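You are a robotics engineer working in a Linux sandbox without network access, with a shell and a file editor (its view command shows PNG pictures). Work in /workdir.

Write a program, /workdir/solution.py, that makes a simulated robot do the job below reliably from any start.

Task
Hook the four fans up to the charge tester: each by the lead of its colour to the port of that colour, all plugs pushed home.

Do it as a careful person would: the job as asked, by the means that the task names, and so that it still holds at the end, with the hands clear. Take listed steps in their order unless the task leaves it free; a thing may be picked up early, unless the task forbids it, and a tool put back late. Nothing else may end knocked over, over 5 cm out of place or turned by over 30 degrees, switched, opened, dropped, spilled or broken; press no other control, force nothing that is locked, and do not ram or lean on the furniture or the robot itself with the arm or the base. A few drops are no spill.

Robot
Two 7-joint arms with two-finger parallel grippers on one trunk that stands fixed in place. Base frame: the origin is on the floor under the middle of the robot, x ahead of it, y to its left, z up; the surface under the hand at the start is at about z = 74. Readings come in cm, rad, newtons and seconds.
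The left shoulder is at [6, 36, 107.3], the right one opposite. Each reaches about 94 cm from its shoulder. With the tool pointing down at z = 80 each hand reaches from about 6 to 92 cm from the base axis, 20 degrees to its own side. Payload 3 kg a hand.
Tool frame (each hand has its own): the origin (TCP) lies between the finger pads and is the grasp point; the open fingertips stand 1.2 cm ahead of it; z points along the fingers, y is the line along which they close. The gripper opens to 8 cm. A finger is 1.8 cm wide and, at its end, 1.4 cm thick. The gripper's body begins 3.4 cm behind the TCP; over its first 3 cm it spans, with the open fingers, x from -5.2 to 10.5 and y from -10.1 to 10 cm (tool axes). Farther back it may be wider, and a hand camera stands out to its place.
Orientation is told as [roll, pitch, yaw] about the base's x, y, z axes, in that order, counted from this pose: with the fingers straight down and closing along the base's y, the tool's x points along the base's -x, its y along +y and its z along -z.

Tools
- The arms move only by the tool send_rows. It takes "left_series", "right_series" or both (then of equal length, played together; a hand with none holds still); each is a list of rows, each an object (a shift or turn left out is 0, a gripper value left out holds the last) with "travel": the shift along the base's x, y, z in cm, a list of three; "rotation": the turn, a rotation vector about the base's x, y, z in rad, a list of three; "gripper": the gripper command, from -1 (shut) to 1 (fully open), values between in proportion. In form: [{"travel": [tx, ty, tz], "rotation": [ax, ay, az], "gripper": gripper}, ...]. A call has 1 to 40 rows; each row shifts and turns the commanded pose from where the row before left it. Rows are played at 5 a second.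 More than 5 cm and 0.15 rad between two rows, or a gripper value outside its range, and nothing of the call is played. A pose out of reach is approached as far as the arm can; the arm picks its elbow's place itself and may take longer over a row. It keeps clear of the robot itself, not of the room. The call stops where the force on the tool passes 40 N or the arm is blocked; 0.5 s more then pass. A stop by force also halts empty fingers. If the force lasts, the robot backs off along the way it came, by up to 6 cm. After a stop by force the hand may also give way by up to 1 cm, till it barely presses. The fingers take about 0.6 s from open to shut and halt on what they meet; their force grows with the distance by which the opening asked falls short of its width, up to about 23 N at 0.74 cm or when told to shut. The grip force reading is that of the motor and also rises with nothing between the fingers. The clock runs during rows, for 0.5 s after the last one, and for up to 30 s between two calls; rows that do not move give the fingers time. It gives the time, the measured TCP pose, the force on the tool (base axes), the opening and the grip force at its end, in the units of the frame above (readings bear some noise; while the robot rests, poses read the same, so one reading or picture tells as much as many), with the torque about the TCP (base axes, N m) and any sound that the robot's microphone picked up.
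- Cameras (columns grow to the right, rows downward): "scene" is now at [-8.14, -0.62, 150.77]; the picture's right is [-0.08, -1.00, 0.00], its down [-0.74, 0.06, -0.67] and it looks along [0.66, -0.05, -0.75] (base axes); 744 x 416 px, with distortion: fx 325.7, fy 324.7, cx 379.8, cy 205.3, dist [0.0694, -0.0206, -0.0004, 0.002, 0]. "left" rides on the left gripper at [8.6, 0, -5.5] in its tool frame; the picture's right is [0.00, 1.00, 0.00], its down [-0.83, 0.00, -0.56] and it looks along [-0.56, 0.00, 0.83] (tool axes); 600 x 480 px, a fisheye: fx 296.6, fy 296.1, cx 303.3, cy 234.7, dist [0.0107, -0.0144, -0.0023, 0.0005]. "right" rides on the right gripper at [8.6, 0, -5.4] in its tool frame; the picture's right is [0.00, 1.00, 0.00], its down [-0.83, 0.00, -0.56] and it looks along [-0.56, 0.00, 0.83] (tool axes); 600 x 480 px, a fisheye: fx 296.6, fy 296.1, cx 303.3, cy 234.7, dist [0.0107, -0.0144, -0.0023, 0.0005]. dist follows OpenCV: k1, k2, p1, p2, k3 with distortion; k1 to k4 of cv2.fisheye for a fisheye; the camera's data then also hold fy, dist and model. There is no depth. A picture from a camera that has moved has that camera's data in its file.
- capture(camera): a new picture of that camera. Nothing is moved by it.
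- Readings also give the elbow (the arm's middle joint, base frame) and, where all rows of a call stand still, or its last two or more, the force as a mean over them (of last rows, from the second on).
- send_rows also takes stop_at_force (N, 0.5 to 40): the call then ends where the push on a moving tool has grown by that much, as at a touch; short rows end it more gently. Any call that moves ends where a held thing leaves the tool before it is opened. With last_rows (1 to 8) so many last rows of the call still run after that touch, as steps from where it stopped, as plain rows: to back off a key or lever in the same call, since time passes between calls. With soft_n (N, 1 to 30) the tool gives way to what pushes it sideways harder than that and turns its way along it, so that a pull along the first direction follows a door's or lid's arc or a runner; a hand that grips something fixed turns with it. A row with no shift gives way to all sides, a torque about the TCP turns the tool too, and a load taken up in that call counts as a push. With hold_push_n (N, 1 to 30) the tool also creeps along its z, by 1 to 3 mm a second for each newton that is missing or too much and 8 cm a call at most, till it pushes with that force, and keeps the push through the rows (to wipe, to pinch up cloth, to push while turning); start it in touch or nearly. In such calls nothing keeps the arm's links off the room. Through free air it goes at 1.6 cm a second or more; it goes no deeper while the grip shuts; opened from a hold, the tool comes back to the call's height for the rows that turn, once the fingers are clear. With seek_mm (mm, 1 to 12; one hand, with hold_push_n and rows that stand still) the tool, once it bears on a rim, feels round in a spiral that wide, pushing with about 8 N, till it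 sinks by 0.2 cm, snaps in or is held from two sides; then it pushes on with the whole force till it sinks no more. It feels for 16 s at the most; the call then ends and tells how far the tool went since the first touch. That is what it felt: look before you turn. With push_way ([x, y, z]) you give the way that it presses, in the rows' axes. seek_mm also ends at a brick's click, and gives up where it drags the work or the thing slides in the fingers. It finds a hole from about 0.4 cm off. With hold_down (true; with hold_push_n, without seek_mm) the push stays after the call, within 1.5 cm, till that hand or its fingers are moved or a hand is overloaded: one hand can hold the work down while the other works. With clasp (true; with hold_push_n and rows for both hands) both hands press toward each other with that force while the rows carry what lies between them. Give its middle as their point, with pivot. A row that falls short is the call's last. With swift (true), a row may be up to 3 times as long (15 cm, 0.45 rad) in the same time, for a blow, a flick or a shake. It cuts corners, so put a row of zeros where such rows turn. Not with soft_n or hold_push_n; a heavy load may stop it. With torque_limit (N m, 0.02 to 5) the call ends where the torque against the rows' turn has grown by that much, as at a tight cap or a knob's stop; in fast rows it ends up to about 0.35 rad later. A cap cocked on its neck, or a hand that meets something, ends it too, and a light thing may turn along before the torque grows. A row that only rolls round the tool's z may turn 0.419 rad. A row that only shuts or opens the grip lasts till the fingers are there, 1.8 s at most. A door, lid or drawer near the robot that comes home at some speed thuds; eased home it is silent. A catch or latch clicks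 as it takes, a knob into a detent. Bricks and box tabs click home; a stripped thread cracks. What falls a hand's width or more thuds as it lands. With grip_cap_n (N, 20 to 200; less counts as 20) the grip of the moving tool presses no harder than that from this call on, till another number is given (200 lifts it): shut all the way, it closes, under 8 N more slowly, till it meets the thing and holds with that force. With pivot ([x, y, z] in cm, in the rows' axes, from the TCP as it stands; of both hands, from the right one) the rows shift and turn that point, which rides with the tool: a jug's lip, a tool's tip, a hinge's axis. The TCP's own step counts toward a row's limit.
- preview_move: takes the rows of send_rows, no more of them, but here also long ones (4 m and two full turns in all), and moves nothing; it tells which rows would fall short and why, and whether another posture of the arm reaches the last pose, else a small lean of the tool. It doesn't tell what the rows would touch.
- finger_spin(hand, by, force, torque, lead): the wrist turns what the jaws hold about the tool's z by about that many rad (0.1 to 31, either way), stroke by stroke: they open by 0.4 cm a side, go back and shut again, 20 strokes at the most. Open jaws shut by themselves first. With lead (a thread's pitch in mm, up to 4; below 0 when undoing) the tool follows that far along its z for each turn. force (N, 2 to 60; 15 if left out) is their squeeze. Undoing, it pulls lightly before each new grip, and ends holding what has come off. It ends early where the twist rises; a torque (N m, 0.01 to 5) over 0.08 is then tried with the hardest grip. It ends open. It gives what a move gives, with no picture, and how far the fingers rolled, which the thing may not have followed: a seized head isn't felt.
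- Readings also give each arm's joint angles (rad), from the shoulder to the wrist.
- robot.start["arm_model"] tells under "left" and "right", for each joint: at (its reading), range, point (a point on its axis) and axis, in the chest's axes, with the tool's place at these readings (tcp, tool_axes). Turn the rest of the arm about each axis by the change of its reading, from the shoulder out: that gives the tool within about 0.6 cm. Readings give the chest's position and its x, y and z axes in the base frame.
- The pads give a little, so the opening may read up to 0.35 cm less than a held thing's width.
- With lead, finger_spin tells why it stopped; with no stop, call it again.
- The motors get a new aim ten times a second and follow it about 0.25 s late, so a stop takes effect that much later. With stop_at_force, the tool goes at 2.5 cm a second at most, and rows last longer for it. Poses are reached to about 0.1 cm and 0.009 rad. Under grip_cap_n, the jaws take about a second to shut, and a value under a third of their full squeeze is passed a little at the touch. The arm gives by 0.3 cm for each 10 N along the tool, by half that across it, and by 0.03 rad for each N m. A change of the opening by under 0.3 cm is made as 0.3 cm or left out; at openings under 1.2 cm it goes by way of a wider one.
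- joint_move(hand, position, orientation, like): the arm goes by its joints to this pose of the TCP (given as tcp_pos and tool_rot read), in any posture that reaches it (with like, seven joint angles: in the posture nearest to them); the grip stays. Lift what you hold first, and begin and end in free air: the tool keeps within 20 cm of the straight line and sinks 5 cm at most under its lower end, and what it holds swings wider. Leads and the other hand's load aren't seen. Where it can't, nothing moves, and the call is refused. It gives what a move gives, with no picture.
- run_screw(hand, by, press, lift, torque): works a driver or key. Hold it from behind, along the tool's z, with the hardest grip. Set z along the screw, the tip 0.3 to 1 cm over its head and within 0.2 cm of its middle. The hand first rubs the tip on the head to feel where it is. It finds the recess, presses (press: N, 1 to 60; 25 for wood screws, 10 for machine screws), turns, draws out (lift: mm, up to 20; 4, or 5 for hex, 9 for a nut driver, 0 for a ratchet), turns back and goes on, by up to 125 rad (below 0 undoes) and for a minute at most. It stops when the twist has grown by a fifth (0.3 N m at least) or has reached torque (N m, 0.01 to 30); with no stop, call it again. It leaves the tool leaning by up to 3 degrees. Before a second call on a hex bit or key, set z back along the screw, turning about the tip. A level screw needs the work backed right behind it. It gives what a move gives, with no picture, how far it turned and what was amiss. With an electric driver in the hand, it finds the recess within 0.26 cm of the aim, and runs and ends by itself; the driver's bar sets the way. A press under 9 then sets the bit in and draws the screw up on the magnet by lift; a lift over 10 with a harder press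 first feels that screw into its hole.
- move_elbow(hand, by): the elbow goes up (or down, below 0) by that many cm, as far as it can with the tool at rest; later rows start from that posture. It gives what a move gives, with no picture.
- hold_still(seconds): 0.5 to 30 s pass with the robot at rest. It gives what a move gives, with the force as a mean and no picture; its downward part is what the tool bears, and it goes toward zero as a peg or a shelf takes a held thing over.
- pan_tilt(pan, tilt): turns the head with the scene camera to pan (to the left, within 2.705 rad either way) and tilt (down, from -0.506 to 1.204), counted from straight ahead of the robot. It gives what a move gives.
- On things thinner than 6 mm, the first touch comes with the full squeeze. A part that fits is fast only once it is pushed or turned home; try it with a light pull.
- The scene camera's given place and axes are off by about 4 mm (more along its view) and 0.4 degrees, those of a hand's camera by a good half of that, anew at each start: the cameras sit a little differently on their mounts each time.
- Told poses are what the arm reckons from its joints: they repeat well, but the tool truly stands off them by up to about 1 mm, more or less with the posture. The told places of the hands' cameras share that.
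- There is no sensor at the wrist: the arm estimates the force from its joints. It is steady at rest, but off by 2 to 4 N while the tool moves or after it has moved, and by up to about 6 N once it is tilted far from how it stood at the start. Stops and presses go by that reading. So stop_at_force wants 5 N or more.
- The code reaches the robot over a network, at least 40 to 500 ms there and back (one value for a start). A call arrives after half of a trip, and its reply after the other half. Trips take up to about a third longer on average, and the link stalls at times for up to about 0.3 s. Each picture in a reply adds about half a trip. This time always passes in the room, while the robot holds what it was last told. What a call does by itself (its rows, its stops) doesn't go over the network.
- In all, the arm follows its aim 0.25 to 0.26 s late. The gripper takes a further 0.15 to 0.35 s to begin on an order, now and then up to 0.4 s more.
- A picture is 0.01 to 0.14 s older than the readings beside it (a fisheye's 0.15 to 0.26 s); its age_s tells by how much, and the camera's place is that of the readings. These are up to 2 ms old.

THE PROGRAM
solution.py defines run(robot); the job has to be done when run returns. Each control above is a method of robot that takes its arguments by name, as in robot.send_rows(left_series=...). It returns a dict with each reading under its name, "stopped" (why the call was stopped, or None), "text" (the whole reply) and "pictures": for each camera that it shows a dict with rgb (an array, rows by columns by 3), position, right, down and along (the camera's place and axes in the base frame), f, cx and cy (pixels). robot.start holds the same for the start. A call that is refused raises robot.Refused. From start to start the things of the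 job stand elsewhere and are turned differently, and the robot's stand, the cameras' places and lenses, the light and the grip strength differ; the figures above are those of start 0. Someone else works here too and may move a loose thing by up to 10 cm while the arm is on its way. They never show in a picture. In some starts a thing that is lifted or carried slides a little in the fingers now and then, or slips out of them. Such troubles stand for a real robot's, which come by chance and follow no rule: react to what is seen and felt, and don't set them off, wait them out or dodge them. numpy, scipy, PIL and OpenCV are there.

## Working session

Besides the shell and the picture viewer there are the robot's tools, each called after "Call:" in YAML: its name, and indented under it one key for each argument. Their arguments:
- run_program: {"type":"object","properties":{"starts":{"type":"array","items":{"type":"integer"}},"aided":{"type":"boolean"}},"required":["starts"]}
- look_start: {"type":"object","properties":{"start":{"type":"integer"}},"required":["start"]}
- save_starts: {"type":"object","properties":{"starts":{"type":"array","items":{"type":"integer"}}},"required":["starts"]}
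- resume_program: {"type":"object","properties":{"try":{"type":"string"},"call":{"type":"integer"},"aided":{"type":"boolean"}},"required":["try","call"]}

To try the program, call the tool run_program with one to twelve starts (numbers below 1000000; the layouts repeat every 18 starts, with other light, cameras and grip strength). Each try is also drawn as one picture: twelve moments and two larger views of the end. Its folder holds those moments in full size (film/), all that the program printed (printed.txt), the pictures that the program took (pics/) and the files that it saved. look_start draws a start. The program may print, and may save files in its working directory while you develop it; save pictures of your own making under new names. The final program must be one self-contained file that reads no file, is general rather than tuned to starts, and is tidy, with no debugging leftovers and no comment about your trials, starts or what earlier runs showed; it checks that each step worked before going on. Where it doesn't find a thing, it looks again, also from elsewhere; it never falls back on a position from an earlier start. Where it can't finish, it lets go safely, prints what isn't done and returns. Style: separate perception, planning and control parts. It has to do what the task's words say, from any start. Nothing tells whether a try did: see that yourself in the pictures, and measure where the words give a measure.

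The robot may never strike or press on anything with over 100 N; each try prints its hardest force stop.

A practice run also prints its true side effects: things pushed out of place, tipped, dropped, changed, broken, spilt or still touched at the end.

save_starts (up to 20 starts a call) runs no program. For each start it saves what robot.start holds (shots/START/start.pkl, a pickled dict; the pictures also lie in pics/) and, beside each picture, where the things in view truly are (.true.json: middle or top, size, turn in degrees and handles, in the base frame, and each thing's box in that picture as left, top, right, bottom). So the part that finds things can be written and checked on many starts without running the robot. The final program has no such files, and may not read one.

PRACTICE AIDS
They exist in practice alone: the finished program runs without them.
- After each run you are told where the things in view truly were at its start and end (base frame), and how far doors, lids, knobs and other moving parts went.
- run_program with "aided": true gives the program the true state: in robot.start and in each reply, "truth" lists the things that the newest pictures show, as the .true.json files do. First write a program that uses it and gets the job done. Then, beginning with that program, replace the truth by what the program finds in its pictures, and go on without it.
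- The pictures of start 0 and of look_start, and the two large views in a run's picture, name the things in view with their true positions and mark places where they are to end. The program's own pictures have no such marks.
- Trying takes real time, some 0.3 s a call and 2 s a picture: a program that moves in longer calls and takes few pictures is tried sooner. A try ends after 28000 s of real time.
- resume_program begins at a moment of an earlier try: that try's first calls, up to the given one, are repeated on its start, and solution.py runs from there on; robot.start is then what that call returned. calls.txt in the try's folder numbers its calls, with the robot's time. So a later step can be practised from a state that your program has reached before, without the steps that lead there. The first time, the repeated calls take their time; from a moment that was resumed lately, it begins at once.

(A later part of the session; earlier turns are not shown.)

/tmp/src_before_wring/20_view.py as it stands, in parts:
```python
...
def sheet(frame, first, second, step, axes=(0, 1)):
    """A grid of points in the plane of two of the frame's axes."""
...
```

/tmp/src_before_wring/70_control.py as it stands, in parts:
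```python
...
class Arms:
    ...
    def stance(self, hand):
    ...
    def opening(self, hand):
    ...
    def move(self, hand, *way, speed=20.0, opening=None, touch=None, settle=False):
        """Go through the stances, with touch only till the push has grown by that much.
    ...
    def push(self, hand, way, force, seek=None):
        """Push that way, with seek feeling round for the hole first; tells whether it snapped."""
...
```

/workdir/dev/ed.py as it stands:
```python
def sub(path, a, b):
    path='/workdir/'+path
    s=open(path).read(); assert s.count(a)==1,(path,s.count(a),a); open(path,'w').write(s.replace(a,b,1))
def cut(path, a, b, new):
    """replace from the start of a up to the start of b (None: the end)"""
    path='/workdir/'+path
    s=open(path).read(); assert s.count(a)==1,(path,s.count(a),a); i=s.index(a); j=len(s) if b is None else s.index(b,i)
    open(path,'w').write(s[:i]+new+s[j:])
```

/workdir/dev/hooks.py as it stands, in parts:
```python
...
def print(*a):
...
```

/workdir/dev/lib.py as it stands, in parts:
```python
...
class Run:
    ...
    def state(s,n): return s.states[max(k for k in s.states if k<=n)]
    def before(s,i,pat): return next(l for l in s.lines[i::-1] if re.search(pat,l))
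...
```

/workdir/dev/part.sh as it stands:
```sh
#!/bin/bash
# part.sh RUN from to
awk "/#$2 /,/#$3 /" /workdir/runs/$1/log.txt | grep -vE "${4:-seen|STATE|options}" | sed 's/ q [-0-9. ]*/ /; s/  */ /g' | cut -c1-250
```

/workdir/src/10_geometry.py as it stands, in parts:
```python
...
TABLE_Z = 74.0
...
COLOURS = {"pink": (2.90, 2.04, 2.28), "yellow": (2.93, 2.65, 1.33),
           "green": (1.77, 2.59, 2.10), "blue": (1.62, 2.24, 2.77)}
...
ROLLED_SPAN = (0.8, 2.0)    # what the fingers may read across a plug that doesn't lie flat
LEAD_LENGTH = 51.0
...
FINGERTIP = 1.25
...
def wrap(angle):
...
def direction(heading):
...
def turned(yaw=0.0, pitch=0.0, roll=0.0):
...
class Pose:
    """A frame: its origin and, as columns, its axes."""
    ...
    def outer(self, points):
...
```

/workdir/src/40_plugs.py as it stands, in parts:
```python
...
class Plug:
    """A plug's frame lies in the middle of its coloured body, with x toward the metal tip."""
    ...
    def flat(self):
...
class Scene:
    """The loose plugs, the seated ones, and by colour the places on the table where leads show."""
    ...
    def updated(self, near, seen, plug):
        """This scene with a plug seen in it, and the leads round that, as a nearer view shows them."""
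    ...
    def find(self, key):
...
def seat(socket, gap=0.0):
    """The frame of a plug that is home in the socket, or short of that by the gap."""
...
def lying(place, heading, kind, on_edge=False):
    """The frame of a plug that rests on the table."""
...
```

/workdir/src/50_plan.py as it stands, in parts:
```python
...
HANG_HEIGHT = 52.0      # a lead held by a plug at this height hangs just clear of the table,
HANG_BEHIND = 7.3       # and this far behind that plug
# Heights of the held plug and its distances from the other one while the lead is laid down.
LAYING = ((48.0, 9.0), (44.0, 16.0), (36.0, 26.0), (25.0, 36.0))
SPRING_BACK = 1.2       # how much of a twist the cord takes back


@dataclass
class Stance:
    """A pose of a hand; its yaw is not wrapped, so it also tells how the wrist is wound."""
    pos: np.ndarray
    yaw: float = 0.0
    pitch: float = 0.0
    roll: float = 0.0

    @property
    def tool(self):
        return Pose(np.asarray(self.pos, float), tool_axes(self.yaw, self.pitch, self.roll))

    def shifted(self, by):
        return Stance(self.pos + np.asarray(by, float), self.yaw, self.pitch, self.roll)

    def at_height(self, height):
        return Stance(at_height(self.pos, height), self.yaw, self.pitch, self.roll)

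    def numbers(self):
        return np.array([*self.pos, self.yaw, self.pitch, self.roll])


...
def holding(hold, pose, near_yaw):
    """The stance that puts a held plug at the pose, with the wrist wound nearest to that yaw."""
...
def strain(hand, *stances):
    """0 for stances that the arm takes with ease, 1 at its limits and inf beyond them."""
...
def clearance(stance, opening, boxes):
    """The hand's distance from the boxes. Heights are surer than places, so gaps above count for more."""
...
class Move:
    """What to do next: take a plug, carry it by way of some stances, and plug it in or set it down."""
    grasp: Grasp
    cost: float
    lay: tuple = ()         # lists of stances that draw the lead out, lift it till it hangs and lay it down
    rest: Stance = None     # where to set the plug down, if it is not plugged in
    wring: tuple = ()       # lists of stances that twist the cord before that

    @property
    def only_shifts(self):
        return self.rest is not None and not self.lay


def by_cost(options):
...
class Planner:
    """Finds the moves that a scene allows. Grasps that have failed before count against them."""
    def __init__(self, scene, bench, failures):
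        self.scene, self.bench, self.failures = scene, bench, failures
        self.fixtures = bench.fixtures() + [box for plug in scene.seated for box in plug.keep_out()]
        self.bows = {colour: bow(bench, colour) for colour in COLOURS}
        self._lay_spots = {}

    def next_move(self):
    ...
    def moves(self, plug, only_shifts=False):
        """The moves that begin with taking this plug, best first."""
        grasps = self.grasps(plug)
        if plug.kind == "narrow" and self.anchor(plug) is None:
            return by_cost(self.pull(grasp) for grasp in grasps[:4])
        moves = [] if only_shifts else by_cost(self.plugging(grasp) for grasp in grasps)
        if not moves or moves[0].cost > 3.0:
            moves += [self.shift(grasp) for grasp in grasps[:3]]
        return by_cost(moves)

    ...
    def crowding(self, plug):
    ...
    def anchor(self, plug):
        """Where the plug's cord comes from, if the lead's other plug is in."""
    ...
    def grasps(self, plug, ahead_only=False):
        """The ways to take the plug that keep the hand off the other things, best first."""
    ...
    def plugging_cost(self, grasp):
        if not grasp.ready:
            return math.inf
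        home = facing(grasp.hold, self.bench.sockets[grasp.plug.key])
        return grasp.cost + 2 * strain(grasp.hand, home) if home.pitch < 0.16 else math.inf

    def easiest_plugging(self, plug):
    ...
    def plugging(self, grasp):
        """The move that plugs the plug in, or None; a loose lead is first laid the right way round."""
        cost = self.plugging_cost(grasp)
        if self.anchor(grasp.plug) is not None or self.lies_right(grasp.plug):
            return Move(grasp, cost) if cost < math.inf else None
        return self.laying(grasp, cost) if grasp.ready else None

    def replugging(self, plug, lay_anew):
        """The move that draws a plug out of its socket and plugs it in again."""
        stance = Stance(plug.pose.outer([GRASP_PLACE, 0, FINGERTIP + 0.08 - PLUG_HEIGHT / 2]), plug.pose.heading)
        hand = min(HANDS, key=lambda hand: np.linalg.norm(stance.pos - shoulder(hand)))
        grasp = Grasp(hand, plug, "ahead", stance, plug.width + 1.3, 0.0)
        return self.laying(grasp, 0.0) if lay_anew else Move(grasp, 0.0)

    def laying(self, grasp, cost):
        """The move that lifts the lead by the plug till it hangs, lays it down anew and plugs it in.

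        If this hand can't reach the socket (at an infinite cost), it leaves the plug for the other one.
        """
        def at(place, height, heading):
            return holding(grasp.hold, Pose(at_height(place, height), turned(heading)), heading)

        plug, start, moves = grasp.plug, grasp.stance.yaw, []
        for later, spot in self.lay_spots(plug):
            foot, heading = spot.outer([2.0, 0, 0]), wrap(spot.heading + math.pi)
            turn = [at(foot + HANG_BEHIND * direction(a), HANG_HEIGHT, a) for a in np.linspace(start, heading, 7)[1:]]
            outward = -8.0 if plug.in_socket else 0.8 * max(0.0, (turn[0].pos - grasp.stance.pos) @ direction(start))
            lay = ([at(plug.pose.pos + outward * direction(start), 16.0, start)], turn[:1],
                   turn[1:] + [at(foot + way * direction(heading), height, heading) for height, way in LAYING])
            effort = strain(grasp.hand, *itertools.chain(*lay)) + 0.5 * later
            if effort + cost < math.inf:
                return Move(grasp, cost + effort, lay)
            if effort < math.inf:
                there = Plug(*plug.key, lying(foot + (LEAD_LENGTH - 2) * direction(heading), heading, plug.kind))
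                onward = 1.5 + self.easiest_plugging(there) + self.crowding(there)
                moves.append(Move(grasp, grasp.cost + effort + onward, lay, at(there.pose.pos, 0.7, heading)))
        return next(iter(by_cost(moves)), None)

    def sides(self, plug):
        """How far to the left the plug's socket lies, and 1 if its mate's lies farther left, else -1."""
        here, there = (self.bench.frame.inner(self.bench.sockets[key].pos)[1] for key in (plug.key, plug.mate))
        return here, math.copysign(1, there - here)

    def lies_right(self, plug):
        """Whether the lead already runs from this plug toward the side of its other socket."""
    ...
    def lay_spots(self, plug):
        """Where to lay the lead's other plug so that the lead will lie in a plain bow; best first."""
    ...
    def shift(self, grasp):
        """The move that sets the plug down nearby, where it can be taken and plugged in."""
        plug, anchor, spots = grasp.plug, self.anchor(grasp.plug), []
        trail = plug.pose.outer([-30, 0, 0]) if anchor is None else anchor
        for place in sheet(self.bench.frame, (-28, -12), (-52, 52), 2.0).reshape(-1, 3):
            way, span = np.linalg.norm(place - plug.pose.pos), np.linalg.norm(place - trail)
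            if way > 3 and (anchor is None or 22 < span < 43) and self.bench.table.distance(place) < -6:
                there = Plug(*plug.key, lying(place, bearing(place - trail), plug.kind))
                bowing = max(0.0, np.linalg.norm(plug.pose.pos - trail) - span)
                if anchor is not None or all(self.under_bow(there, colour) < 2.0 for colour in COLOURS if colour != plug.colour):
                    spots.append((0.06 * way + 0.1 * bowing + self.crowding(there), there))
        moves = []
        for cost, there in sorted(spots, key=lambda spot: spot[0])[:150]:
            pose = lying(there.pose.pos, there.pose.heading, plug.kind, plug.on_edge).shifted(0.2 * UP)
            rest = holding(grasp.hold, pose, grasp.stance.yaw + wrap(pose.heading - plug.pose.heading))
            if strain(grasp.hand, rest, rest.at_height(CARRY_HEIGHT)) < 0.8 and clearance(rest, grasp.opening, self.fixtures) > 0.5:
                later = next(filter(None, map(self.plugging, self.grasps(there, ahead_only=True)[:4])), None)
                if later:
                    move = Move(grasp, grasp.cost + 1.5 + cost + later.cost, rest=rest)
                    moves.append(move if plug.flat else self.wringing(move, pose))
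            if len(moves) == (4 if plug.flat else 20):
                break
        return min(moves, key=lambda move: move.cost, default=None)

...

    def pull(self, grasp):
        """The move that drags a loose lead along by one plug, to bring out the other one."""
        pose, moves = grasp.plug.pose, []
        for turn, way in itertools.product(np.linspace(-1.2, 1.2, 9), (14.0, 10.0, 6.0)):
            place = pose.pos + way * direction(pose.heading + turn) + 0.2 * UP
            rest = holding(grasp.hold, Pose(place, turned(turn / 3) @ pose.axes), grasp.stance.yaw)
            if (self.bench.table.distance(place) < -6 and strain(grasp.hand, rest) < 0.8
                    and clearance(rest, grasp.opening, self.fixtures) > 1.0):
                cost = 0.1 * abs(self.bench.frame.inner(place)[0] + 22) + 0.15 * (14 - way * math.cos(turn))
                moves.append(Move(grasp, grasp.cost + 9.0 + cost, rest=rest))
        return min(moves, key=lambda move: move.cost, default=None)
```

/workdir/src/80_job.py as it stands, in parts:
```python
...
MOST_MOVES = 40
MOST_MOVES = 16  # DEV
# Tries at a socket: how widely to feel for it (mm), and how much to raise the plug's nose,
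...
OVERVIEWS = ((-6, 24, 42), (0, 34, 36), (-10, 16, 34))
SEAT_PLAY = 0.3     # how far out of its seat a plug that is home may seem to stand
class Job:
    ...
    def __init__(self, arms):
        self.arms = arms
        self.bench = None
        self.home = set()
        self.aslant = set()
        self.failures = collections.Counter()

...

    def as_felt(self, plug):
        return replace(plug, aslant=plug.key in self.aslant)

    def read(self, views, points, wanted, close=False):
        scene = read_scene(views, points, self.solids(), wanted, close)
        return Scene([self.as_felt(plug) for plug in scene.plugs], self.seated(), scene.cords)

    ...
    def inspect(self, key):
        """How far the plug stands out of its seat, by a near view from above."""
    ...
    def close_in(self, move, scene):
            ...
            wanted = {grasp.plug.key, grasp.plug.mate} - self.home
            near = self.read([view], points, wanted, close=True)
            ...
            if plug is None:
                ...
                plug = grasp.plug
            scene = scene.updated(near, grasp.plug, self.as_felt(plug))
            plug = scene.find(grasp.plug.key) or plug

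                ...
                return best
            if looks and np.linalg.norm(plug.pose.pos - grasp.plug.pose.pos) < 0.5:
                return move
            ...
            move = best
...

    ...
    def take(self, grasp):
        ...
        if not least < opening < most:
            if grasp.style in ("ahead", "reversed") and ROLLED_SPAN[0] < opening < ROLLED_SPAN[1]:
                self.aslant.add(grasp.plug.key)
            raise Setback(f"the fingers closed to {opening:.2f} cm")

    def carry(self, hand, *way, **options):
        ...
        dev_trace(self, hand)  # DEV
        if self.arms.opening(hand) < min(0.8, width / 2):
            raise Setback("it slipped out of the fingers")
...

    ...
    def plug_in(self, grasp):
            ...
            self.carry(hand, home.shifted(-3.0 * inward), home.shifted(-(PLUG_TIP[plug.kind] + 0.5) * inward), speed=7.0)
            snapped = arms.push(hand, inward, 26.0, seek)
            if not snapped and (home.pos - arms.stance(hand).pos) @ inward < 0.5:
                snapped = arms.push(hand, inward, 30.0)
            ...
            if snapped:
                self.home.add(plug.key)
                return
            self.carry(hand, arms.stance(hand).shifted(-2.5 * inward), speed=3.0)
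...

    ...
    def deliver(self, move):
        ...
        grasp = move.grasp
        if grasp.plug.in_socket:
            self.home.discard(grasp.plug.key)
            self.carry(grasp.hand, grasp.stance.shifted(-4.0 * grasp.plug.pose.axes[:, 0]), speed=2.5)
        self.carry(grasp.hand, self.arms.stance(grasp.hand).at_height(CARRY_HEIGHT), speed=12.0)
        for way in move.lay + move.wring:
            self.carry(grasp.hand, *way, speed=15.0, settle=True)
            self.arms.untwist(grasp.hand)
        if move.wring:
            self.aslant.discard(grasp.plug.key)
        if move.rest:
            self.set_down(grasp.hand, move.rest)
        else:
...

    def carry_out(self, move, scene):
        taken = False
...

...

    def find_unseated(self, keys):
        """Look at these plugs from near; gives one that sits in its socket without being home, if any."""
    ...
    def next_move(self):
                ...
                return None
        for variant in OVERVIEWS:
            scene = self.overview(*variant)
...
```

View /workdir/pics/a.png

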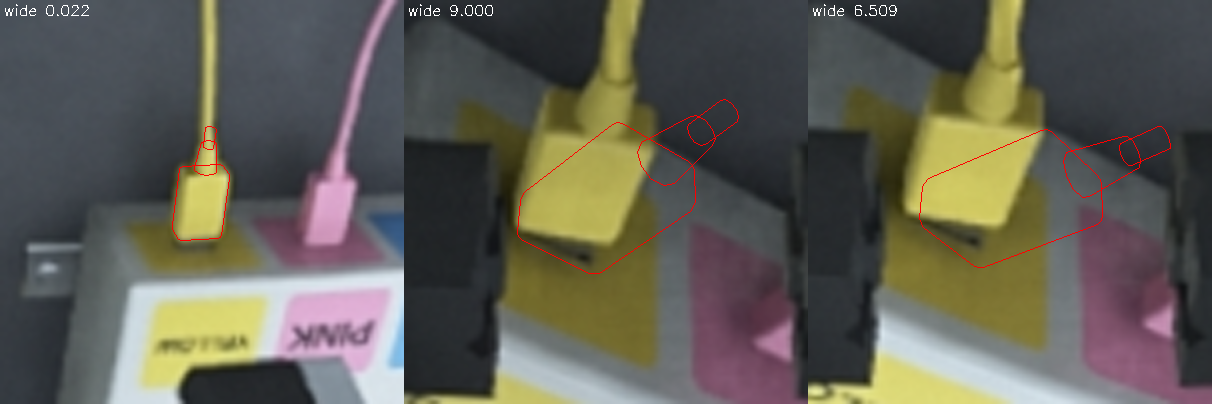

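```bash
cd /workdir/dev; python3 - <<'E'
from ed import sub, cut
P='src/50_plan.py'
sub(P,'''SPRING_BACK = 1.2       # how much of a twist the cord takes back
''','')
sub(P,'''# Heights of the held plug and its distances from the other one while the lead is laid down.
LAYING = ((48.0, 9.0), (44.0, 16.0), (36.0, 26.0), (25.0, 36.0))
''','''# While the lead is laid down: heights of the held plug, its distances from the other one, and
# how much of a sideways swing it keeps. Such a swing rolls the lead over by the same angle.
LAYING = ((48.0, 9.0, 1.0), (44.0, 16.0, 1.0), (36.0, 26.0, 0.8), (25.0, 36.0, 0.0))
''')
sub(P,'''    wring: tuple = ()       # lists of stances that twist the cord before that
''','')
cut(P,'''                    move = Move(grasp, grasp.cost + 1.5 + cost + later.cost, rest=rest)''','''    def pull(self''','''                    moves.append(Move(grasp, grasp.cost + toil + cost + later.cost, rest=rest))
            if len(moves) == 4:
                break
        return min(moves, key=lambda move: move.cost, default=None)

''')
sub(P,'''        moves = []
        for cost, there in''','''        moves, toil = [], (1.5 if plug.flat else 6.0) + self.failures[plug.key, "shift"]
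        for cost, there in''')
sub(P,'''    @property
    def ready(self):''','''    @property
    def shallow(self):
        """Whether only the ends of the pads get hold of it, which may not stand the push."""
        return self.stance.tool.outer([0, 0, FINGERTIP])[2] > TABLE_Z + 0.4

    @property
    def ready(self):''')
sub(P,'''grasp.cost + 2 * strain(grasp.hand, home) if''','''grasp.cost + 2 * strain(grasp.hand, home) + 6.0 * grasp.shallow if''')
sub(P,'''        cost = self.plugging_cost(grasp)
        if self.anchor(grasp.plug) is not None or self.lies_right(grasp.plug):
            return Move(grasp, cost) if cost < math.inf else None
        return self.laying(grasp, cost) if grasp.ready else None
''','''        plug, cost = grasp.plug, self.plugging_cost(grasp)
        if self.anchor(plug) is not None or (plug.flat and self.lies_right(plug)):
            return Move(grasp, cost) if cost < math.inf else None
        return self.laying(grasp, cost, plug) if grasp.style == "ahead" else None
''')
sub(P,'''self.laying(grasp, 0.0) if lay_anew''','''self.laying(grasp, 0.0, self.scene.find(plug.mate) or plug) if lay_anew''')
cut(P,'''    def laying(self''','''            effort = strain(grasp.hand, *itertools''','''    def laying(self, grasp, cost, rolled):
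        """The move that lifts the lead by the plug till it hangs, lays it down anew and plugs it in.

        On the way it is turned over so that the plug rolled, one of its two, lies flat. If the plug
        can't be put in like this (at an infinite cost), it is set down to be taken again.
        """
        def at(place, height, heading, lean=0.0):
            axes = turned(heading, 0, math.pi / 2 * grasp.plug.on_edge + lean)
            return holding(grasp.hold, Pose(at_height(place, height), axes), heading)

        def over(foot, height, heading, lean=0.0):
            return at(foot + HANG_BEHIND * direction(heading), height, heading, lean)

        plug, start, moves = grasp.plug, grasp.stance.yaw, []
        eighths = 0 if rolled.flat else 2 if rolled.on_edge else 1 + 2 * (self.failures[rolled.colour, "roll"] % 2)
        for later, spot in self.lay_spots(plug):
            foot, heading = spot.outer([2.0, 0, 0]), wrap(spot.heading + math.pi)
            swing = -math.copysign(eighths * math.pi / 4, heading)
            lean = 0.0 if plug.flat else math.copysign(0.5, swing)
            turn = [over(foot, HANG_HEIGHT, a) for a in np.linspace(start, heading + swing, 7)[1:]]
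            down = [over(foot + (way - HANG_BEHIND) * direction(heading), height, heading + kept * swing, (1 - kept) * lean)
                    for height, way, kept in LAYING]
            outward = -8.0 if plug.in_socket else 0.8 * max(0.0, (turn[0].pos - grasp.stance.pos) @ direction(start))
            lay = ([at(plug.pose.pos + outward * direction(start), 16.0, start)], turn[:1], turn[1:] + down)
''')
sub(P,'''                moves.append(Move(grasp, grasp.cost + effort + onward, lay, at(there.pose.pos, 0.7, heading)))
''','''                rest = at(there.pose.pos, 2.4 if lean else 0.7, heading, lean)
                if clearance(rest, grasp.opening, self.fixtures) > 0.5:
                    moves.append(Move(grasp, grasp.cost + effort + onward + strain(grasp.hand, rest), lay, rest))
''')
sub(P,'''        moves = [] if only_shifts else''','''        if self.anchor(plug) is not None and not plug.flat and self.failures[plug.key, "shift"]:
            return []
        moves = [] if only_shifts else''')
P='src/80_job.py'
sub(P,'''        self.aslant = set()
''','''        self.unsure = set()     # plugs that were pushed without a snap
        self.rolled = {}        # plugs that were found from near not to lie flat
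''')
sub(P,'''        return replace(plug, aslant=plug.key in self.aslant)
''','''        known = self.rolled.get(plug.key)
        if known is None or plug.on_edge or np.linalg.norm(known.pose.pos - plug.pose.pos) > 2.0:
            return plug
        return replace(known, misfit=plug.misfit) if known.on_edge else replace(plug, aslant=True)
''')
sub(P,'''    def as_felt(self, plug):
''','''    def as_known(self, plug):
        """The plug as seen, or as rolled over if it was found so at that place before."""
''')
sub(P,'[self.as_felt(plug) for','[self.as_known(plug) for')
sub(P,'''            scene = scene.updated(near, grasp.plug, self.as_felt(plug))
''','''            if plug.on_edge:
                self.rolled[plug.key] = plug
            scene = scene.updated(near, grasp.plug, self.as_known(plug))
''')
sub(P,'''            if looks and np.linalg.norm''','''            if looks and plug.flat == grasp.plug.flat and np.linalg.norm''')
sub(P,'move.lay + move.wring','move.lay')
sub(P,'''        if move.wring:
            self.aslant.discard(grasp.plug.key)
''','''        self.failures[grasp.plug.key, "shift"] += move.only_shifts
        for key in (grasp.plug.key, grasp.plug.mate):
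            if self.rolled.pop(key, None) and move.lay:
                self.failures[grasp.plug.colour, "roll"] += 1
''')
sub(P,'''            if grasp.style in ("ahead", "reversed") and ROLLED_SPAN[0] < opening < ROLLED_SPAN[1]:
                self.aslant.add(grasp.plug.key)
''','''            if grasp.plug.in_socket:
                self.count_loose(grasp.plug.key)
            elif grasp.style in ("ahead", "reversed") and ROLLED_SPAN[0] < opening < ROLLED_SPAN[1]:
                self.rolled[grasp.plug.key] = replace(grasp.plug, aslant=True)
''')
sub(P,'''            snapped = arms.push(hand, inward, 26.0, seek)
''','''            self.unsure.add(plug.key)
            snapped = arms.push(hand, inward, 26.0, seek)
''')
sub(P,'''                self.home.add(plug.key)
''','''                self.unsure.remove(plug.key)
                self.home.add(plug.key)
''')
sub(P,'''            self.home.discard(grasp.plug.key)
''','''            self.home.discard(grasp.plug.key)
            self.unsure.add(grasp.plug.key)
''')
sub(P,'''        if self.arms.opening(hand) < min(0.8, width / 2):''','''        if self.arms.opening(hand) < np.clip(width / 2, 0.1, 0.8):''')
cut(P,'''    def find_unseated(self''','''        for variant in OVERVIEWS''','''    def count_loose(self, key):
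        self.home.discard(key)
        self.unsure.discard(key)

    def all_home(self):
        return len(self.home) == len(self.bench.sockets)

    def find_unseated(self):
        """A plug that sits in its socket without being home, if any. At the end, all are looked at."""
        for key in sorted(self.home if self.all_home() else self.unsure, key=lambda key: self.bench.sockets[key].pos[1]):
            gap = self.inspect(key)
            if gap == math.inf:
                self.count_loose(key)
            elif gap > SEAT_PLAY or key in self.unsure:
                return Plug(*key, seat(self.bench.sockets[key], gap))
        return None

    def next_move(self):
        """Look and plan; gives the move and its scene, or None when all plugs are seen to be home."""
        unseated = self.find_unseated()
        if unseated:
            return Planner(Scene(), self.bench, self.failures).replugging(unseated, False), None
        if self.all_home():
            return None
''')
E
python3 build.py resume=021_start61:281
```

```text
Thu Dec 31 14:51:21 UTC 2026
1681 lines
```

Call:
resume_program:
  try: "021_start61"
  call: 281
  aided: true

```text
start 61: the program ran to its end; ended at 2373 s after 402 calls; force stops 0; side effects: none; picture: runs/027_start61/film.png
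truly, at the start (base frame, cm): pink lead middle [66.5, -8.2, 74.3]; wide pink plug middle [64.4, 17.0, 74.5], turned -3.0 degrees; narrow pink plug middle [75.5, -31.2, 74.5], turned -148.0 degrees; green lead middle [62.3, -17.2, 74.2]; wide green plug middle [60.3, 8.2, 74.5], turned 3.0 degrees; narrow green plug middle [60.6, -42.2, 74.5], turned 163.0 degrees; yellow lead middle [73.8, -11.0, 74.2]; wide yellow plug middle [68.3, -36.0, 74.5], turned 168.0 degrees; narrow yellow plug middle [79.6, 13.9, 74.5], turned -18.0 degrees; blue lead middle [61.0, -25.3, 74.3]; wide blue plug middle [66.5, -50.3, 74.5], turned -172.0 degrees; narrow blue plug middle [57.2, -0.2, 74.5], turned 6.0 degrees
truly, at the end (base frame, cm): pink lead middle [67.8, -9.1, 74.2]; wide pink plug middle [64.4, 16.1, 74.5], turned 7.0 degrees; narrow pink plug middle [75.5, -32.8, 74.5], turned -150.0 degrees; green lead middle [61.2, -17.3, 74.2]; wide green plug middle [60.2, 8.3, 74.5], turned 4.0 degrees; narrow green plug middle [60.5, -42.8, 74.5], turned 174.0 degrees; yellow lead middle [60.7, -35.3, 74.9]; wide yellow plug middle [75.9, -19.8, 77.6], turned -90.0 degrees; narrow yellow plug middle [60.6, -58.0, 74.7], turned -168.0 degrees; blue lead middle [60.8, -25.4, 74.3]; wide blue plug middle [66.3, -50.3, 74.5], turned -162.0 degrees; narrow blue plug middle [57.2, -0.2, 74.5], turned 6.0 degrees
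[682] Stopping: too many tries.
[683] Not done; plugs not home: wide pink, narrow pink, narrow yellow, wide green, narrow green, wide blue, narrow blue.
```

```bash
cd /workdir/dev; bash short.sh 027_start61; python3 build.py resume=021_start54:149
```

```text
027_start61: 292:yw L, <#296 : pop>, 317:yw L, <#321 : pop>, 342:yw L, <#346 : pop>, 367:yw L, <#371 : pop>, 393:yw L, <#397 : pop>, 418:yw L, <#422 : pop>, 443:yw L, <#447 : pop>, 468:yw L, <#472 : pop>, 493:yw L, <#497 : pop>, 518:yw L, <#522 : pop>, 543:yw L, <#547 : pop>, 568:yw L, <#572 : pop>, 593:yw L, <#597 : pop>, 618:yw L, <#622 : pop>, 643:yw L, <#647 : pop>, 668:yw L, <#672 : pop>, <#682 Stopping: too many tries.>
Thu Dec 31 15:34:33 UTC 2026
1681 lines
```

Call:
resume_program:
  try: "021_start54"
  call: 149
  aided: true

```text
start 54: the program ran to its end; ended at 997 s after 251 calls; force stops 0; side effects: none; picture: runs/028_start54/film.png
truly, at the start (base frame, cm): pink lead middle [57.3, -20.5, 74.3]; wide pink plug middle [63.2, 4.4, 74.6], turned -14.0 degrees; narrow pink plug middle [51.5, -45.3, 74.5], turned 164.0 degrees; green lead middle [42.8, -19.5, 74.2]; wide green plug middle [39.7, 5.9, 74.5], turned 7.0 degrees; narrow green plug middle [45.8, -44.8, 74.5], turned -173.0 degrees; yellow lead middle [61.2, 3.4, 74.2]; wide yellow plug middle [66.9, -21.5, 74.5], turned -167.0 degrees; narrow yellow plug middle [55.5, 28.2, 74.5], turned 13.0 degrees; blue lead middle [47.8, -13.0, 74.2]; wide blue plug middle [51.1, -38.4, 74.5], turned -175.0 degrees; narrow blue plug middle [44.1, 12.2, 74.5], turned 8.0 degrees
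truly, at the end (base frame, cm): pink lead middle [55.8, 7.1, 75.5]; wide pink plug middle [65.9, -9.6, 77.6], turned -90.0 degrees; narrow pink plug middle [65.8, 24.5, 77.6], turned -90.0 degrees; green lead middle [52.9, 6.3, 75.5]; wide green plug middle [65.9, 0.8, 77.6], turned -90.0 degrees; narrow green plug middle [65.8, 12.5, 77.6], turned -90.0 degrees; yellow lead middle [53.0, -19.8, 75.5]; wide yellow plug middle [65.9, -14.8, 77.6], turned -90.0 degrees; narrow yellow plug middle [65.7, -26.5, 77.7], turned -91.0 degrees; blue lead middle [47.6, -46.1, 74.6]; wide blue plug middle [55.3, -43.0, 75.0], turned 153.0 degrees; narrow blue plug middle [53.7, -34.1, 74.6], turned -100.0 degrees
[329] The wide blue plug needs another go: the fingers met something beside it.
[399] Stopping: too many tries.
[400] Not done; plugs not home: wide blue, narrow blue.
```

```bash
cd /workdir/dev; bash short.sh 028_start54; grep -E "close..'blue" ../runs/028_start54/log.txt | cut -c1-150|head -8; grep -E "close..'yellow" ../runs/027_start61/log.txt | cut -c1-150|head -8
```

```text
028_start54: 155:yw r S c5.9, 170:yw L, 189:yn, 205:bw S c9.1, 220:bw S c9.9, 235:bw S c10.9, 250:bw S c11.9, 265:bw S c13.0, 280:bw S c14.0, 295:bw S c14.9, 310:bw S c16.2, 327:bw L S c16.2, <#329 The wide blue plug : the fingers met something beside it.>, 337:gw L, 357:gn, 373:bn S c10.0, 390:bw-rev S c18.4, <#399 Stopping: too many tries.>
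   close ('blue', 'wide') [ 56.1 -47.4  74.9] 25 rise 0 EDGE 0.011 true-est [ 0.09 -0.06  0.02] dyaw -25 tilt 90 z [74.0, 75.7]
   close ('blue', 'wide') [ 55.2 -43.   74.9] 31 rise 0 EDGE 0.012 true-est [0.11 0.04 0.03] dyaw -87 tilt 90 z [74.0, 75.7]
   close ('blue', 'wide') [ 55.1 -39.1  74.9] 30 rise 0 EDGE 0.013 true-est [ 0.18  0.04 -0.01] dyaw -89 tilt 90 z [74.0, 75.7]
   close ('blue', 'wide') [ 57.8 -52.4  74.8] 61 rise 0 EDGE 0.014 true-est [ 14.07   0.05 -10.57] dyaw -60 tilt 90 z [74.0, 75.7]
   close ('blue', 'wide') [ 55.5 -51.1  74.8] 66 rise 0 EDGE 0.014 true-est [14.45  0.02 -6.97] dyaw -92 tilt 90 z [74.0, 75.7]
   close ('blue', 'wide') [ 54.9 -35.3  74.9] 21 rise 0 EDGE 0.013 true-est [ 0.14 -0.06 -0.04] dyaw -39 tilt 90 z [74.0, 75.7]
   close ('blue', 'wide') [ 55.1 -39.1  74.9] 1 rise 0 EDGE 0.013 true-est [ 0.14  0.04 -0.08] dyaw -89 tilt 90 z [74.0, 75.7]
   close ('blue', 'wide') [ 54.2 -49.2  74.8] 54 rise 0 EDGE 0.012 true-est [ 5.7   0.05 -2.71] dyaw -157 tilt 90 z [74.0, 75.7]
```

```bash
cd /workdir/dev; grep -m2 options ../runs/027_start61/log.txt; cat > /tmp/a.py <<'E'
import sys; sys.path.insert(0,'/workdir/dev')
from lib import *
r=Run('028_start54');st=r.state(205);b=r.bench
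seated=[Plug(*k,seat(b.sockets[k])) for k in st['home']]
p=Plug('blue','wide',lying((56.1,-47.4),math.radians(25),'wide',True))
sc=Scene([p],seated,{c:np.zeros((0,3)) for c in COLOURS})
pl=Planner(sc,b,collections.Counter())
print(b.frame.pos)
for g in pl.grasps(p)[:6]:
    m=pl.plugging(g);print(g.hand,g.style,g.stance.numbers(),g.cost,m and (m.cost,m.rest))
import lib
old=lib.strain
def s2(h,*ss):
    x=old(h,*ss)
    if len(ss)>5: print([round(old(h,s),1) for s in ss], ss[1].numbers().round(1), ss[6].numbers().round(1))
    return x
lib.strain=s2
g=[g for g in pl.grasps(p) if g.style=='ahead'][0];print(pl.laying(g,math.inf,p))
print([(round(c,1),s.pos.round()) for c,s in pl.lay_spots(p)])
E
python3 /tmp/a.py | cut -c1-260 | head -40
```

```text
   options [(('pink', 'wide'), 2.8, 36.6), (('yellow', 'narrow'), 29.2, 29.2), (('green', 'wide'), 3.3, 30.3), (('blue', 'wide'), 1.2, 28.2)]
   options [(('pink', 'wide'), 2.8, 36.5), (('yellow', 'narrow'), 29.2, 29.2), (('green', 'wide'), 3.3, 30.3), (('blue', 'wide'), 1.1, 28.1)]
[67.324 -7.101 74.   ]
right ahead [ 55.783 -47.548  75.33    0.436   0.      0.   ] 0.0 (np.float64(1.5652653998674149), Stance(pos=array([49.116,  0.211, 76.821]), yaw=np.float64(1.5678195350294093), pitch=np.float64(0.0), roll=np.float64(-0.4999999999999999)))
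right ahead [ 55.952 -47.469  75.391   0.436   0.15    0.   ] 0.44999999999999996 (np.float64(2.015265399867415), Stance(pos=array([49.087,  0.398, 76.875]), yaw=np.float64(1.4954878595944878), pitch=np.float64(0.13152316006778197), roll=np.float64(-0.50476558
right ahead [ 55.503 -47.679  75.416   0.436  -0.25    0.   ] 0.75 (np.float64(2.315265399867415), Stance(pos=array([49.074, -0.098, 76.897]), yaw=np.float64(1.6896308963878859), pitch=np.float64(-0.21886045276075405), roll=np.float64(-0.5133996817049745)))
right ahead [ 56.063 -47.417  75.416   0.436   0.25    0.   ] 0.75 (np.float64(2.315265399867415), Stance(pos=array([49.076,  0.521, 76.897]), yaw=np.float64(1.4460081736709332), pitch=np.float64(0.2188604527607545), roll=np.float64(-0.5133996817049745)))
right ahead [ 56.276 -47.318  75.431   0.436   0.45    0.   ] 1.35 (np.float64(2.9404141284698375), Stance(pos=array([47.072,  1.761, 76.909]), yaw=np.float64(1.340242568361722), pitch=np.float64(0.3916545126075719), roll=np.float64(-0.5453324129821722)))
right ahead [ 55.29  -47.778  75.431   0.436  -0.45    0.   ] 1.35 (np.float64(2.915265399867415), Stance(pos=array([49.066, -0.332, 76.909]), yaw=np.float64(1.7953965016970965), pitch=np.float64(-0.3916545126075721), roll=np.float64(-0.545332412982172)))
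[0.0, 0.0, 0.0, 0.0, 0.0, 0.0, 0.0, 0.0, 0.0, 0.0, 0.0] [ 55.7 -46.  126.5   0.4   0.    0. ] [ 56.2 -48.5 126.5  -0.    0.    0. ]
[0.0, 0.0, 0.0, 0.0, 0.0, 0.0, 0.0, 0.0, 0.0, 0.0, 0.0] [ 53.7 -45.  126.5   0.4   0.    0. ] [ 54.2 -47.5 126.5  -0.    0.    0. ]
[0.0, 0.0, 0.0, 0.0, 0.0, 0.0, 0.0, 0.0, 0.0, 0.0, 0.0] [ 51.7 -44.  126.5   0.4   0.    0. ] [ 52.2 -46.4 126.5  -0.    0.    0. ]
[0.0, 0.0, 0.0, 0.0, 0.0, 0.0, 0.0, 0.0, 0.0, 0.0, 0.0] [ 55.7 -43.  126.5   0.4   0.    0. ] [ 56.2 -45.5 126.5  -0.    0.    0. ]
[0.0, 0.0, 0.0, 0.0, 0.0, 0.0, 0.0, 0.0, 0.0, 0.0, 0.0] [ 53.7 -42.  126.5   0.4   0.    0. ] [ 54.2 -44.5 126.5  -0.    0.    0. ]
[0.0, 0.0, 0.0, 0.0, 0.0, 0.0, 0.0, 0.0, 0.0, 0.0, 0.0] [ 49.7 -43.  126.5   0.4   0.    0. ] [ 50.2 -45.4 126.5  -0.    0.    0. ]
[0.0, 0.0, 0.0, 0.0, 0.0, 0.0, 0.0, 0.0, 0.0, 0.0, 0.0] [ 57.7 -44.  126.5   0.4   0.    0. ] [ 58.2 -46.5 126.5  -0.    0.    0. ]
[0.0, 0.0, 0.0, 0.0, 0.0, 0.0, 0.0, 0.0, 0.0, 0.0, 0.0] [ 51.7 -41.  126.5   0.4   0.    0. ] [ 52.2 -43.4 126.5  -0.    0.    0. ]
Move(grasp=Grasp(hand='right', plug=Plug(colour='blue', kind='wide', pose=Pose(pos=array([ 56.1 , -47.4 ,  74.85]), axes=array([[ 0.906, -0.   ,  0.423],
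       [ 0.423,  0.   , -0.906],
       [ 0.   ,  1.   ,  0.   ]])), misfit=0.0, aslant=False), style='ahead', stance=Stance(pos=array([ 55.783, -47.548,  75.33 ]), yaw=0.43633231299858233, pitch=0.0, roll=0.0), opening=2.7, cost=np.float64(0.0)), cost=np.float64(1.5652653998674149), lay=([St
[(np.float64(0.1), array([ 49., -46.,  74.])), (np.float64(0.1), array([ 47., -45.,  74.])), (np.float64(0.4), array([ 45., -44.,  74.])), (np.float64(0.4), array([ 49., -43.,  74.])), (np.float64(0.4), array([ 47., -42.,  74.])), (np.float64(0.6), array([ 43.
```

```bash
cd /workdir/dev; python3 - <<'E'
from ed import sub, cut
P='src/50_plan.py'
cut(P,'''                there = Plug(*plug.key, lying(foot + (LEAD''','''    def sides(self''','''                onward, place = self.landing(plug.key, tuple(foot), heading)
                rest = at(place, 2.4 if lean else 0.7, heading, lean)
                if clearance(rest, grasp.opening, self.fixtures) > 0.5:
                    moves.append(Move(grasp, grasp.cost + effort + onward + strain(grasp.hand, rest), lay, rest))
        return next(iter(by_cost(moves)), None)

    def landing(self, key, foot, heading):
        """What it costs to go on from the place where a plug is set down after its lead, and that place."""
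        if (key, foot) not in self._landings:
            places = sheet(Pose(np.array(foot), turned(heading)), (LEAD_LENGTH - 2, LEAD_LENGTH + 6), (-4, 4), 4.0).reshape(-1, 3)
            there = min((Plug(*key, lying(place, heading, key[1])) for place in places),
                        key=lambda plug: self.crowding(plug) + 0.1 * np.linalg.norm(plug.pose.pos - places[1]))
            self._landings[key, foot] = 1.5 + min(self.easiest_plugging(there), 5.0) + self.crowding(there), there.pose.pos
        return self._landings[key, foot]

''')
sub(P,'''        self._lay_spots = {}
''','''        self._lay_spots, self._landings = {}, {}
''')
sub(P,'(1.5 if plug.flat else 6.0)','(1.5 if plug.flat else 12.0)')
sub(P,''' and not plug.flat and self.failures[plug.key, "shift"]:''',''' and not plug.flat:''')
P='src/80_job.py'
cut(P,'''        self.failures[grasp.plug.key, "shift"] += move''','''        if move.rest:
            self.set_down''','''        self.note_moved(move)
''')
sub(P,'''    def carry_out(self''','''    def note_moved(self, move):
        """Count the move's kind, and forget what held only for the way the lead lay before."""
        plug = move.grasp.plug
        self.failures[plug.key, "shift"] += move.only_shifts
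        for key in (plug.key, plug.mate):
            was_rolled = self.rolled.pop(key, None) is not None
            if move.lay:
                self.failures[plug.colour, "roll"] += was_rolled
                for style in GRASP_STYLES:
                    del self.failures[key, style]

    def carry_out(self''')
sub('src/50_plan.py','''@dataclass
class Grasp:
    """A way to take a plug: "ahead" (ready to be plugged in), "reversed", "lengthwise" or by its "cord"."""''','''GRASP_STYLES = ("ahead", "reversed", "lengthwise", "cord")


@dataclass
class Grasp:
    """A way to take a plug, in one of the styles; only one taken "ahead" can be plugged in."""''')
E
sed -i 's/^MOST_MOVES = 16  # DEV/MOST_MOVES = 24  # DEV/' ../src/80_job.py
echo 'MOST_MOVES=5; RESUME["failures"]={}' > /tmp/e.py;  python3 build.py resume=021_start61:281 extra=/tmp/e.py
```

```text
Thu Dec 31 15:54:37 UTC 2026
1701 lines
```

Call:
resume_program:
  try: "021_start61"
  call: 281
  aided: true

```text
start 61: the program ran to its end; ended at 1179 s after 88 calls; force stops 0; side effects: none; picture: runs/029_start61/film.png
truly, at the start (base frame, cm): pink lead middle [66.5, -8.2, 74.3]; wide pink plug middle [64.4, 17.0, 74.5], turned -3.0 degrees; narrow pink plug middle [75.5, -31.2, 74.5], turned -148.0 degrees; green lead middle [62.3, -17.2, 74.2]; wide green plug middle [60.3, 8.2, 74.5], turned 3.0 degrees; narrow green plug middle [60.6, -42.2, 74.5], turned 163.0 degrees; yellow lead middle [73.8, -11.0, 74.2]; wide yellow plug middle [68.3, -36.0, 74.5], turned 168.0 degrees; narrow yellow plug middle [79.6, 13.9, 74.5], turned -18.0 degrees; blue lead middle [61.0, -25.3, 74.3]; wide blue plug middle [66.5, -50.3, 74.5], turned -172.0 degrees; narrow blue plug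 middle [57.2, -0.2, 74.5], turned 6.0 degrees
truly, at the end (base frame, cm): pink lead middle [67.8, -9.1, 74.2]; wide pink plug middle [64.4, 16.1, 74.5], turned 7.0 degrees; narrow pink plug middle [75.5, -32.8, 74.5], turned -150.0 degrees; green lead middle [62.9, 1.4, 75.4]; wide green plug middle [75.9, -4.2, 77.6], turned -90.0 degrees; narrow green plug middle [75.8, 7.5, 77.6], turned -91.0 degrees; yellow lead middle [63.3, -24.5, 75.2]; wide yellow plug middle [75.9, -19.8, 77.6], turned -91.0 degrees; narrow yellow plug middle [75.8, -31.5, 77.6], turned -89.0 degrees; blue lead middle [65.6, -26.5, 75.7]; wide blue plug middle [75.9, -9.4, 77.6], turned -90.0 degrees; narrow blue plug middle [75.8, -43.5, 77.6], turned -91.0 degrees
[368] Stopping: too many tries.
[369] Not done; plugs not home: wide pink, narrow pink.
```

```bash
cd /workdir/dev; bash short.sh 029_start61; echo 'MOST_MOVES=9' > /tmp/e.py; python3 build.py resume=021_start54:149 extra=/tmp/e.py
```

```text
029_start61: 287:yn, 303:bw L, 322:bn, 338:gw p-0.25 L, 358:gn, <#368 Stopping: too many tries.>
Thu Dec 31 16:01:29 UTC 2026
1701 lines
```

Call:
resume_program:
  try: "021_start54"
  call: 149
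  aided: true

```text
start 54: the program ran to its end; ended at 674 s after 112 calls; force stops 0; side effects: none; picture: runs/030_start54/film.png
truly, at the start (base frame, cm): pink lead middle [57.3, -20.5, 74.3]; wide pink plug middle [63.2, 4.4, 74.6], turned -14.0 degrees; narrow pink plug middle [51.5, -45.3, 74.5], turned 164.0 degrees; green lead middle [42.8, -19.5, 74.2]; wide green plug middle [39.7, 5.9, 74.5], turned 7.0 degrees; narrow green plug middle [45.8, -44.8, 74.5], turned -173.0 degrees; yellow lead middle [61.2, 3.4, 74.2]; wide yellow plug middle [66.9, -21.5, 74.5], turned -167.0 degrees; narrow yellow plug middle [55.5, 28.2, 74.5], turned 13.0 degrees; blue lead middle [47.8, -13.0, 74.2]; wide blue plug middle [51.1, -38.4, 74.5], turned -175.0 degrees; narrow blue plug middle [44.1, 12.2, 74.5], turned 8.0 degrees
truly, at the end (base frame, cm): pink lead middle [55.8, 7.1, 75.5]; wide pink plug middle [65.9, -9.6, 77.6], turned -90.0 degrees; narrow pink plug middle [65.8, 24.5, 77.6], turned -90.0 degrees; green lead middle [42.7, -19.6, 74.2]; wide green plug middle [39.7, 5.9, 74.5], turned 7.0 degrees; narrow green plug middle [45.7, -44.9, 74.5], turned -173.0 degrees; yellow lead middle [42.4, -14.9, 72.7]; wide yellow plug middle [65.9, -14.8, 77.6], turned -90.0 degrees; narrow yellow plug middle [29.3, -15.1, 56.5], turned 96.0 degrees; blue lead middle [50.9, -61.1, 74.5]; wide blue plug middle [56.2, -47.4, 74.8], turned -90.0 degrees; narrow blue plug middle [54.1, -53.0, 74.7], turned 112.0 degrees
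[192] The narrow yellow plug needs another go: it no longer lies where it was seen.
[203] The narrow yellow plug needs another go: it no longer lies where it was seen.
[214] The narrow yellow plug needs another go: it no longer lies where it was seen.
[225] The narrow yellow plug needs another go: it no longer lies where it was seen.
[236] The narrow yellow plug needs another go: it no longer lies where it was seen.
[247] The narrow yellow plug needs another go: it no longer lies where it was seen.
[258] The narrow yellow plug needs another go: it no longer lies where it was seen.
[260] Stopping: too many tries.
[261] Not done; plugs not home: narrow yellow, wide green, narrow green, wide blue, narrow blue.
```

```bash
cd /workdir/dev; bash short.sh 030_start54; grep -E "close..'blue" ../runs/030_start54/log.txt | cut -c1-150|head -8; grep -E "(close|seen)..'yellow" ../runs/029_start61/log.txt | cut -c1-150|head -12
```

```text
030_start54: 155:yw r S c5.9, 170:yw L, <#186 unseen {('yellow', 'narrow')}>, <#192 The narrow yellow plug : it no longer lies where it was seen.>, <#197 unseen {('yellow', 'narrow')}>, <#203 The narrow yellow plug : it no longer lies where it was seen.>, <#208 unseen {('yellow', 'narrow')}>, <#214 The narrow yellow plug : it no longer lies where it was seen.>, <#219 unseen {('yellow', 'narrow')}>, <#225 The narrow yellow plug : it no longer lies where it was seen.>, <#230 unseen {('yellow', 'narrow')}>, <#236 The narrow yellow plug : it no longer lies where it was seen.>, <#241 unseen {('yellow', 'narrow')}>, <#247 The narrow yellow plug : it no longer lies where it was seen.>, <#252 unseen {('yellow', 'narrow')}>, <#258 The narrow yellow plug : it no longer lies where it was seen.>, <#260 Stopping: too many tries.>
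   seen ('yellow', 'narrow') [ 60.8 -58.6  74.5] -79 rise -0  0.018 true-est [-0.33  0.32  0.2 ] dyaw 1 tilt 90 z [74.0, 75.3]
   close ('yellow', 'narrow') [ 60.9 -58.5  74.5] -79 rise -0  0.015 true-est [-0.26  0.16  0.18] dyaw 1 tilt 90 z [74.0, 75.3]
```

```bash
cd /workdir/dev; bash part.sh 030_start54 170 192 "STATE|seat|seen..'(pink|green|blue)|look|options| l " | cut -c1-200 | head -36; echo; bash part.sh 028_start54 170 180 "STATE|seat|seen|look|options| l " | cut -c1-120; ls ../runs/030_start54/film
```

```text
 close ('yellow', 'wide') [ 51.1 -37.2 74.5] -98 rise 0 0.002 true-est [-0.06 0.11 -0. ] dyaw 0 tilt 90 z [74.0, 75.0]
MOVE ('yellow', 'wide') right ahead [ 51.13 -36.9 75.33 -1.71 0. 0. ] cost 0.6 lay None
 #171 418.6 r [51.19, -36.88, 81.06] [-0.004, 0.002, -1.714] F [2.1, -1.5, -1.0] 2.99 0.1 
 #172 422.1 r [51.14, -36.94, 75.18] [0.004, 0.002, -1.712] F [1.3, -0.5, -1.9] 2.99 0.1 
 #173 423.4 r [51.15, -36.93, 75.27] [0.004, 0.002, -1.714] F [1.5, -0.7, -2.0] 1.61 34.5 
 #174 425.3 r [51.15, -36.86, 82.94] [0.003, 0.002, -1.712] F [1.9, -0.8, -1.7] 1.61 35.2 
 #175 428.4 r [48.29, -56.81, 90.89] [0.0, 0.0, -1.716] F [2.2, -1.3, -1.7] 1.61 35.0 
 #176 432.4 r [43.9, -61.29, 126.81] [0.0, -0.002, -1.163] F [1.7, 0.8, -0.2] 1.61 35.5 
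 #177 440.6 r [41.26, -19.13, 99.75] [0.0, 0.002, 1.564] F [2.1, -0.6, 0.3] 1.61 34.6 
 #178 444.6 r [56.27, -14.92, 78.49] [-0.003, 0.002, -0.002] F [0.2, -0.8, -0.7] 1.61 35.7 
 hold misfit 0.008 [-0.08 0.01 0.05] [-0.001 0.004 -0.006]
 held ('yellow', 'wide') [ 56.5 -14.9 77.7] -0 rise -0 0.000 true-est [0.06 0.02 0.09] dyaw 0 tilt 90 z [77.2, 78.3]
 #180 447.3 r [64.1, -14.92, 78.21] [0.003, -0.039, -0.009] F [1.7, -1.2, -1.4] 1.61 35.1 
 #181 457.9 r [65.55, -14.84, 78.37] [-0.014, 0.014, 0.0] F [-0.2, -1.2, -0.5] 1.61 34.9 the right tool went since the first touch: [0.67, 0.01, 0.13] heard: snap stopped in row 10 (right hand): it sa
 pushed True [-0.09 0.07 0.16]
 #182 459.2 r [65.55, -14.84, 78.37] [-0.014, 0.014, 0.0] F [1.8, -1.5, -0.9] 3.01 0.1 
 #183 461.1 r [65.59, -14.91, 85.94] [-0.014, 0.014, 0.0] F [0.8, 0.3, -0.9] 3.01 0.1 
 #184 465.2 r [53.26, -31.06, 105.87] [0.0, 0.229, 0.0] F [1.1, 0.4, 0.4] 8.0 0.1 
 unseen {('yellow', 'narrow')}
 #187 471.4 r [61.32, -41.04, 100.26] [0.0, 0.227, 0.0] F [1.6, -1.8, -1.1] 8.0 0.0 
 seen ('yellow', 'narrow') [ 33.7 -14.4 74.5] 174 rise 0 0.176 true-est [ 4.26 1.13 -18.01] dyaw 12 tilt 2 z [54.3, 58.7]
 #191 485.3 r [34.03, -14.52, 83.92] [0.004, 0.002, 3.04] F [1.5, -0.4, -0.5] 2.6 0.0 

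 close ('yellow', 'wide') [ 51.1 -37.1 74.5] -98 rise 0 0.002 true-est [-0.12 0.07 -0. ] dyaw 0 tilt 90 z [74.0, 75.0]
MOVE ('yellow', 'wide') right ahead [ 51.17 -36.76 75.33 -1.72 0. 0. ] cost 0.6 lay None
 #171 419.5 r [51.2, -36.7, 81.01] [-0.002, 0.0, -1.721] F [0.7, -0.9, -0.2] 3.01 0.0 
 #172 423.0 r [51.16, -36.72, 75.29] [-0.002, 0.0, -1.722] F [1.1, -1.9, 0.1] 3.01 0.0 
 #173 424.3 r [51.15, -36.72, 75.29] [0.007, 0.001, -1.723] F [0.7, -1.4, -0.7] 1.61 35.0 
 #174 426.2 r [51.21, -36.73, 83.01] [0.002, 0.0, -1.721] F [1.5, -1.2, -1.8] 1.61 34.7 
 #175 429.2 r [48.1, -56.73, 90.91] [0.002, 0.002, -1.721] F [2.1, 0.4, -1.2] 1.61 35.0 
 #176 433.3 r [43.94, -61.28, 126.69] [-0.003, 0.002, -1.166] F [0.9, -0.6, -0.8] 1.61 35.5 
 #177 441.4 r [41.36, -19.19, 99.88] [0.003, -0.002, 1.568] F [1.2, -1.2, 0.2] 1.61 35.1 
 #178 445.7 r [56.22, -14.88, 78.57] [0.0, 0.0, -0.006] F [2.0, -1.2, -1.1] 1.61 34.7 
 hold misfit 0.009 [ 0.02 -0.02 0. ] [-0.002 0.01 -0.003]
 held ('yellow', 'wide') [ 56.6 -14.9 77.7] -0 rise -1 0.000 true-est [0.01 0.08 0.06] dyaw 0 tilt 90 z [77.3, 78.3]
 #180 448.3 r [64.04, -14.87, 78.22] [-0.003, -0.044, -0.003] F [2.3, 0.3, -0.9] 1.61 34.9 
00_360s.png
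01_379s.png
02_402s.png
03_425s.png
04_458s.png
05_485s.png
06_515s.png
07_545s.png
08_574s.png
09_606s.png
10_644s.png
11_674s.png
```

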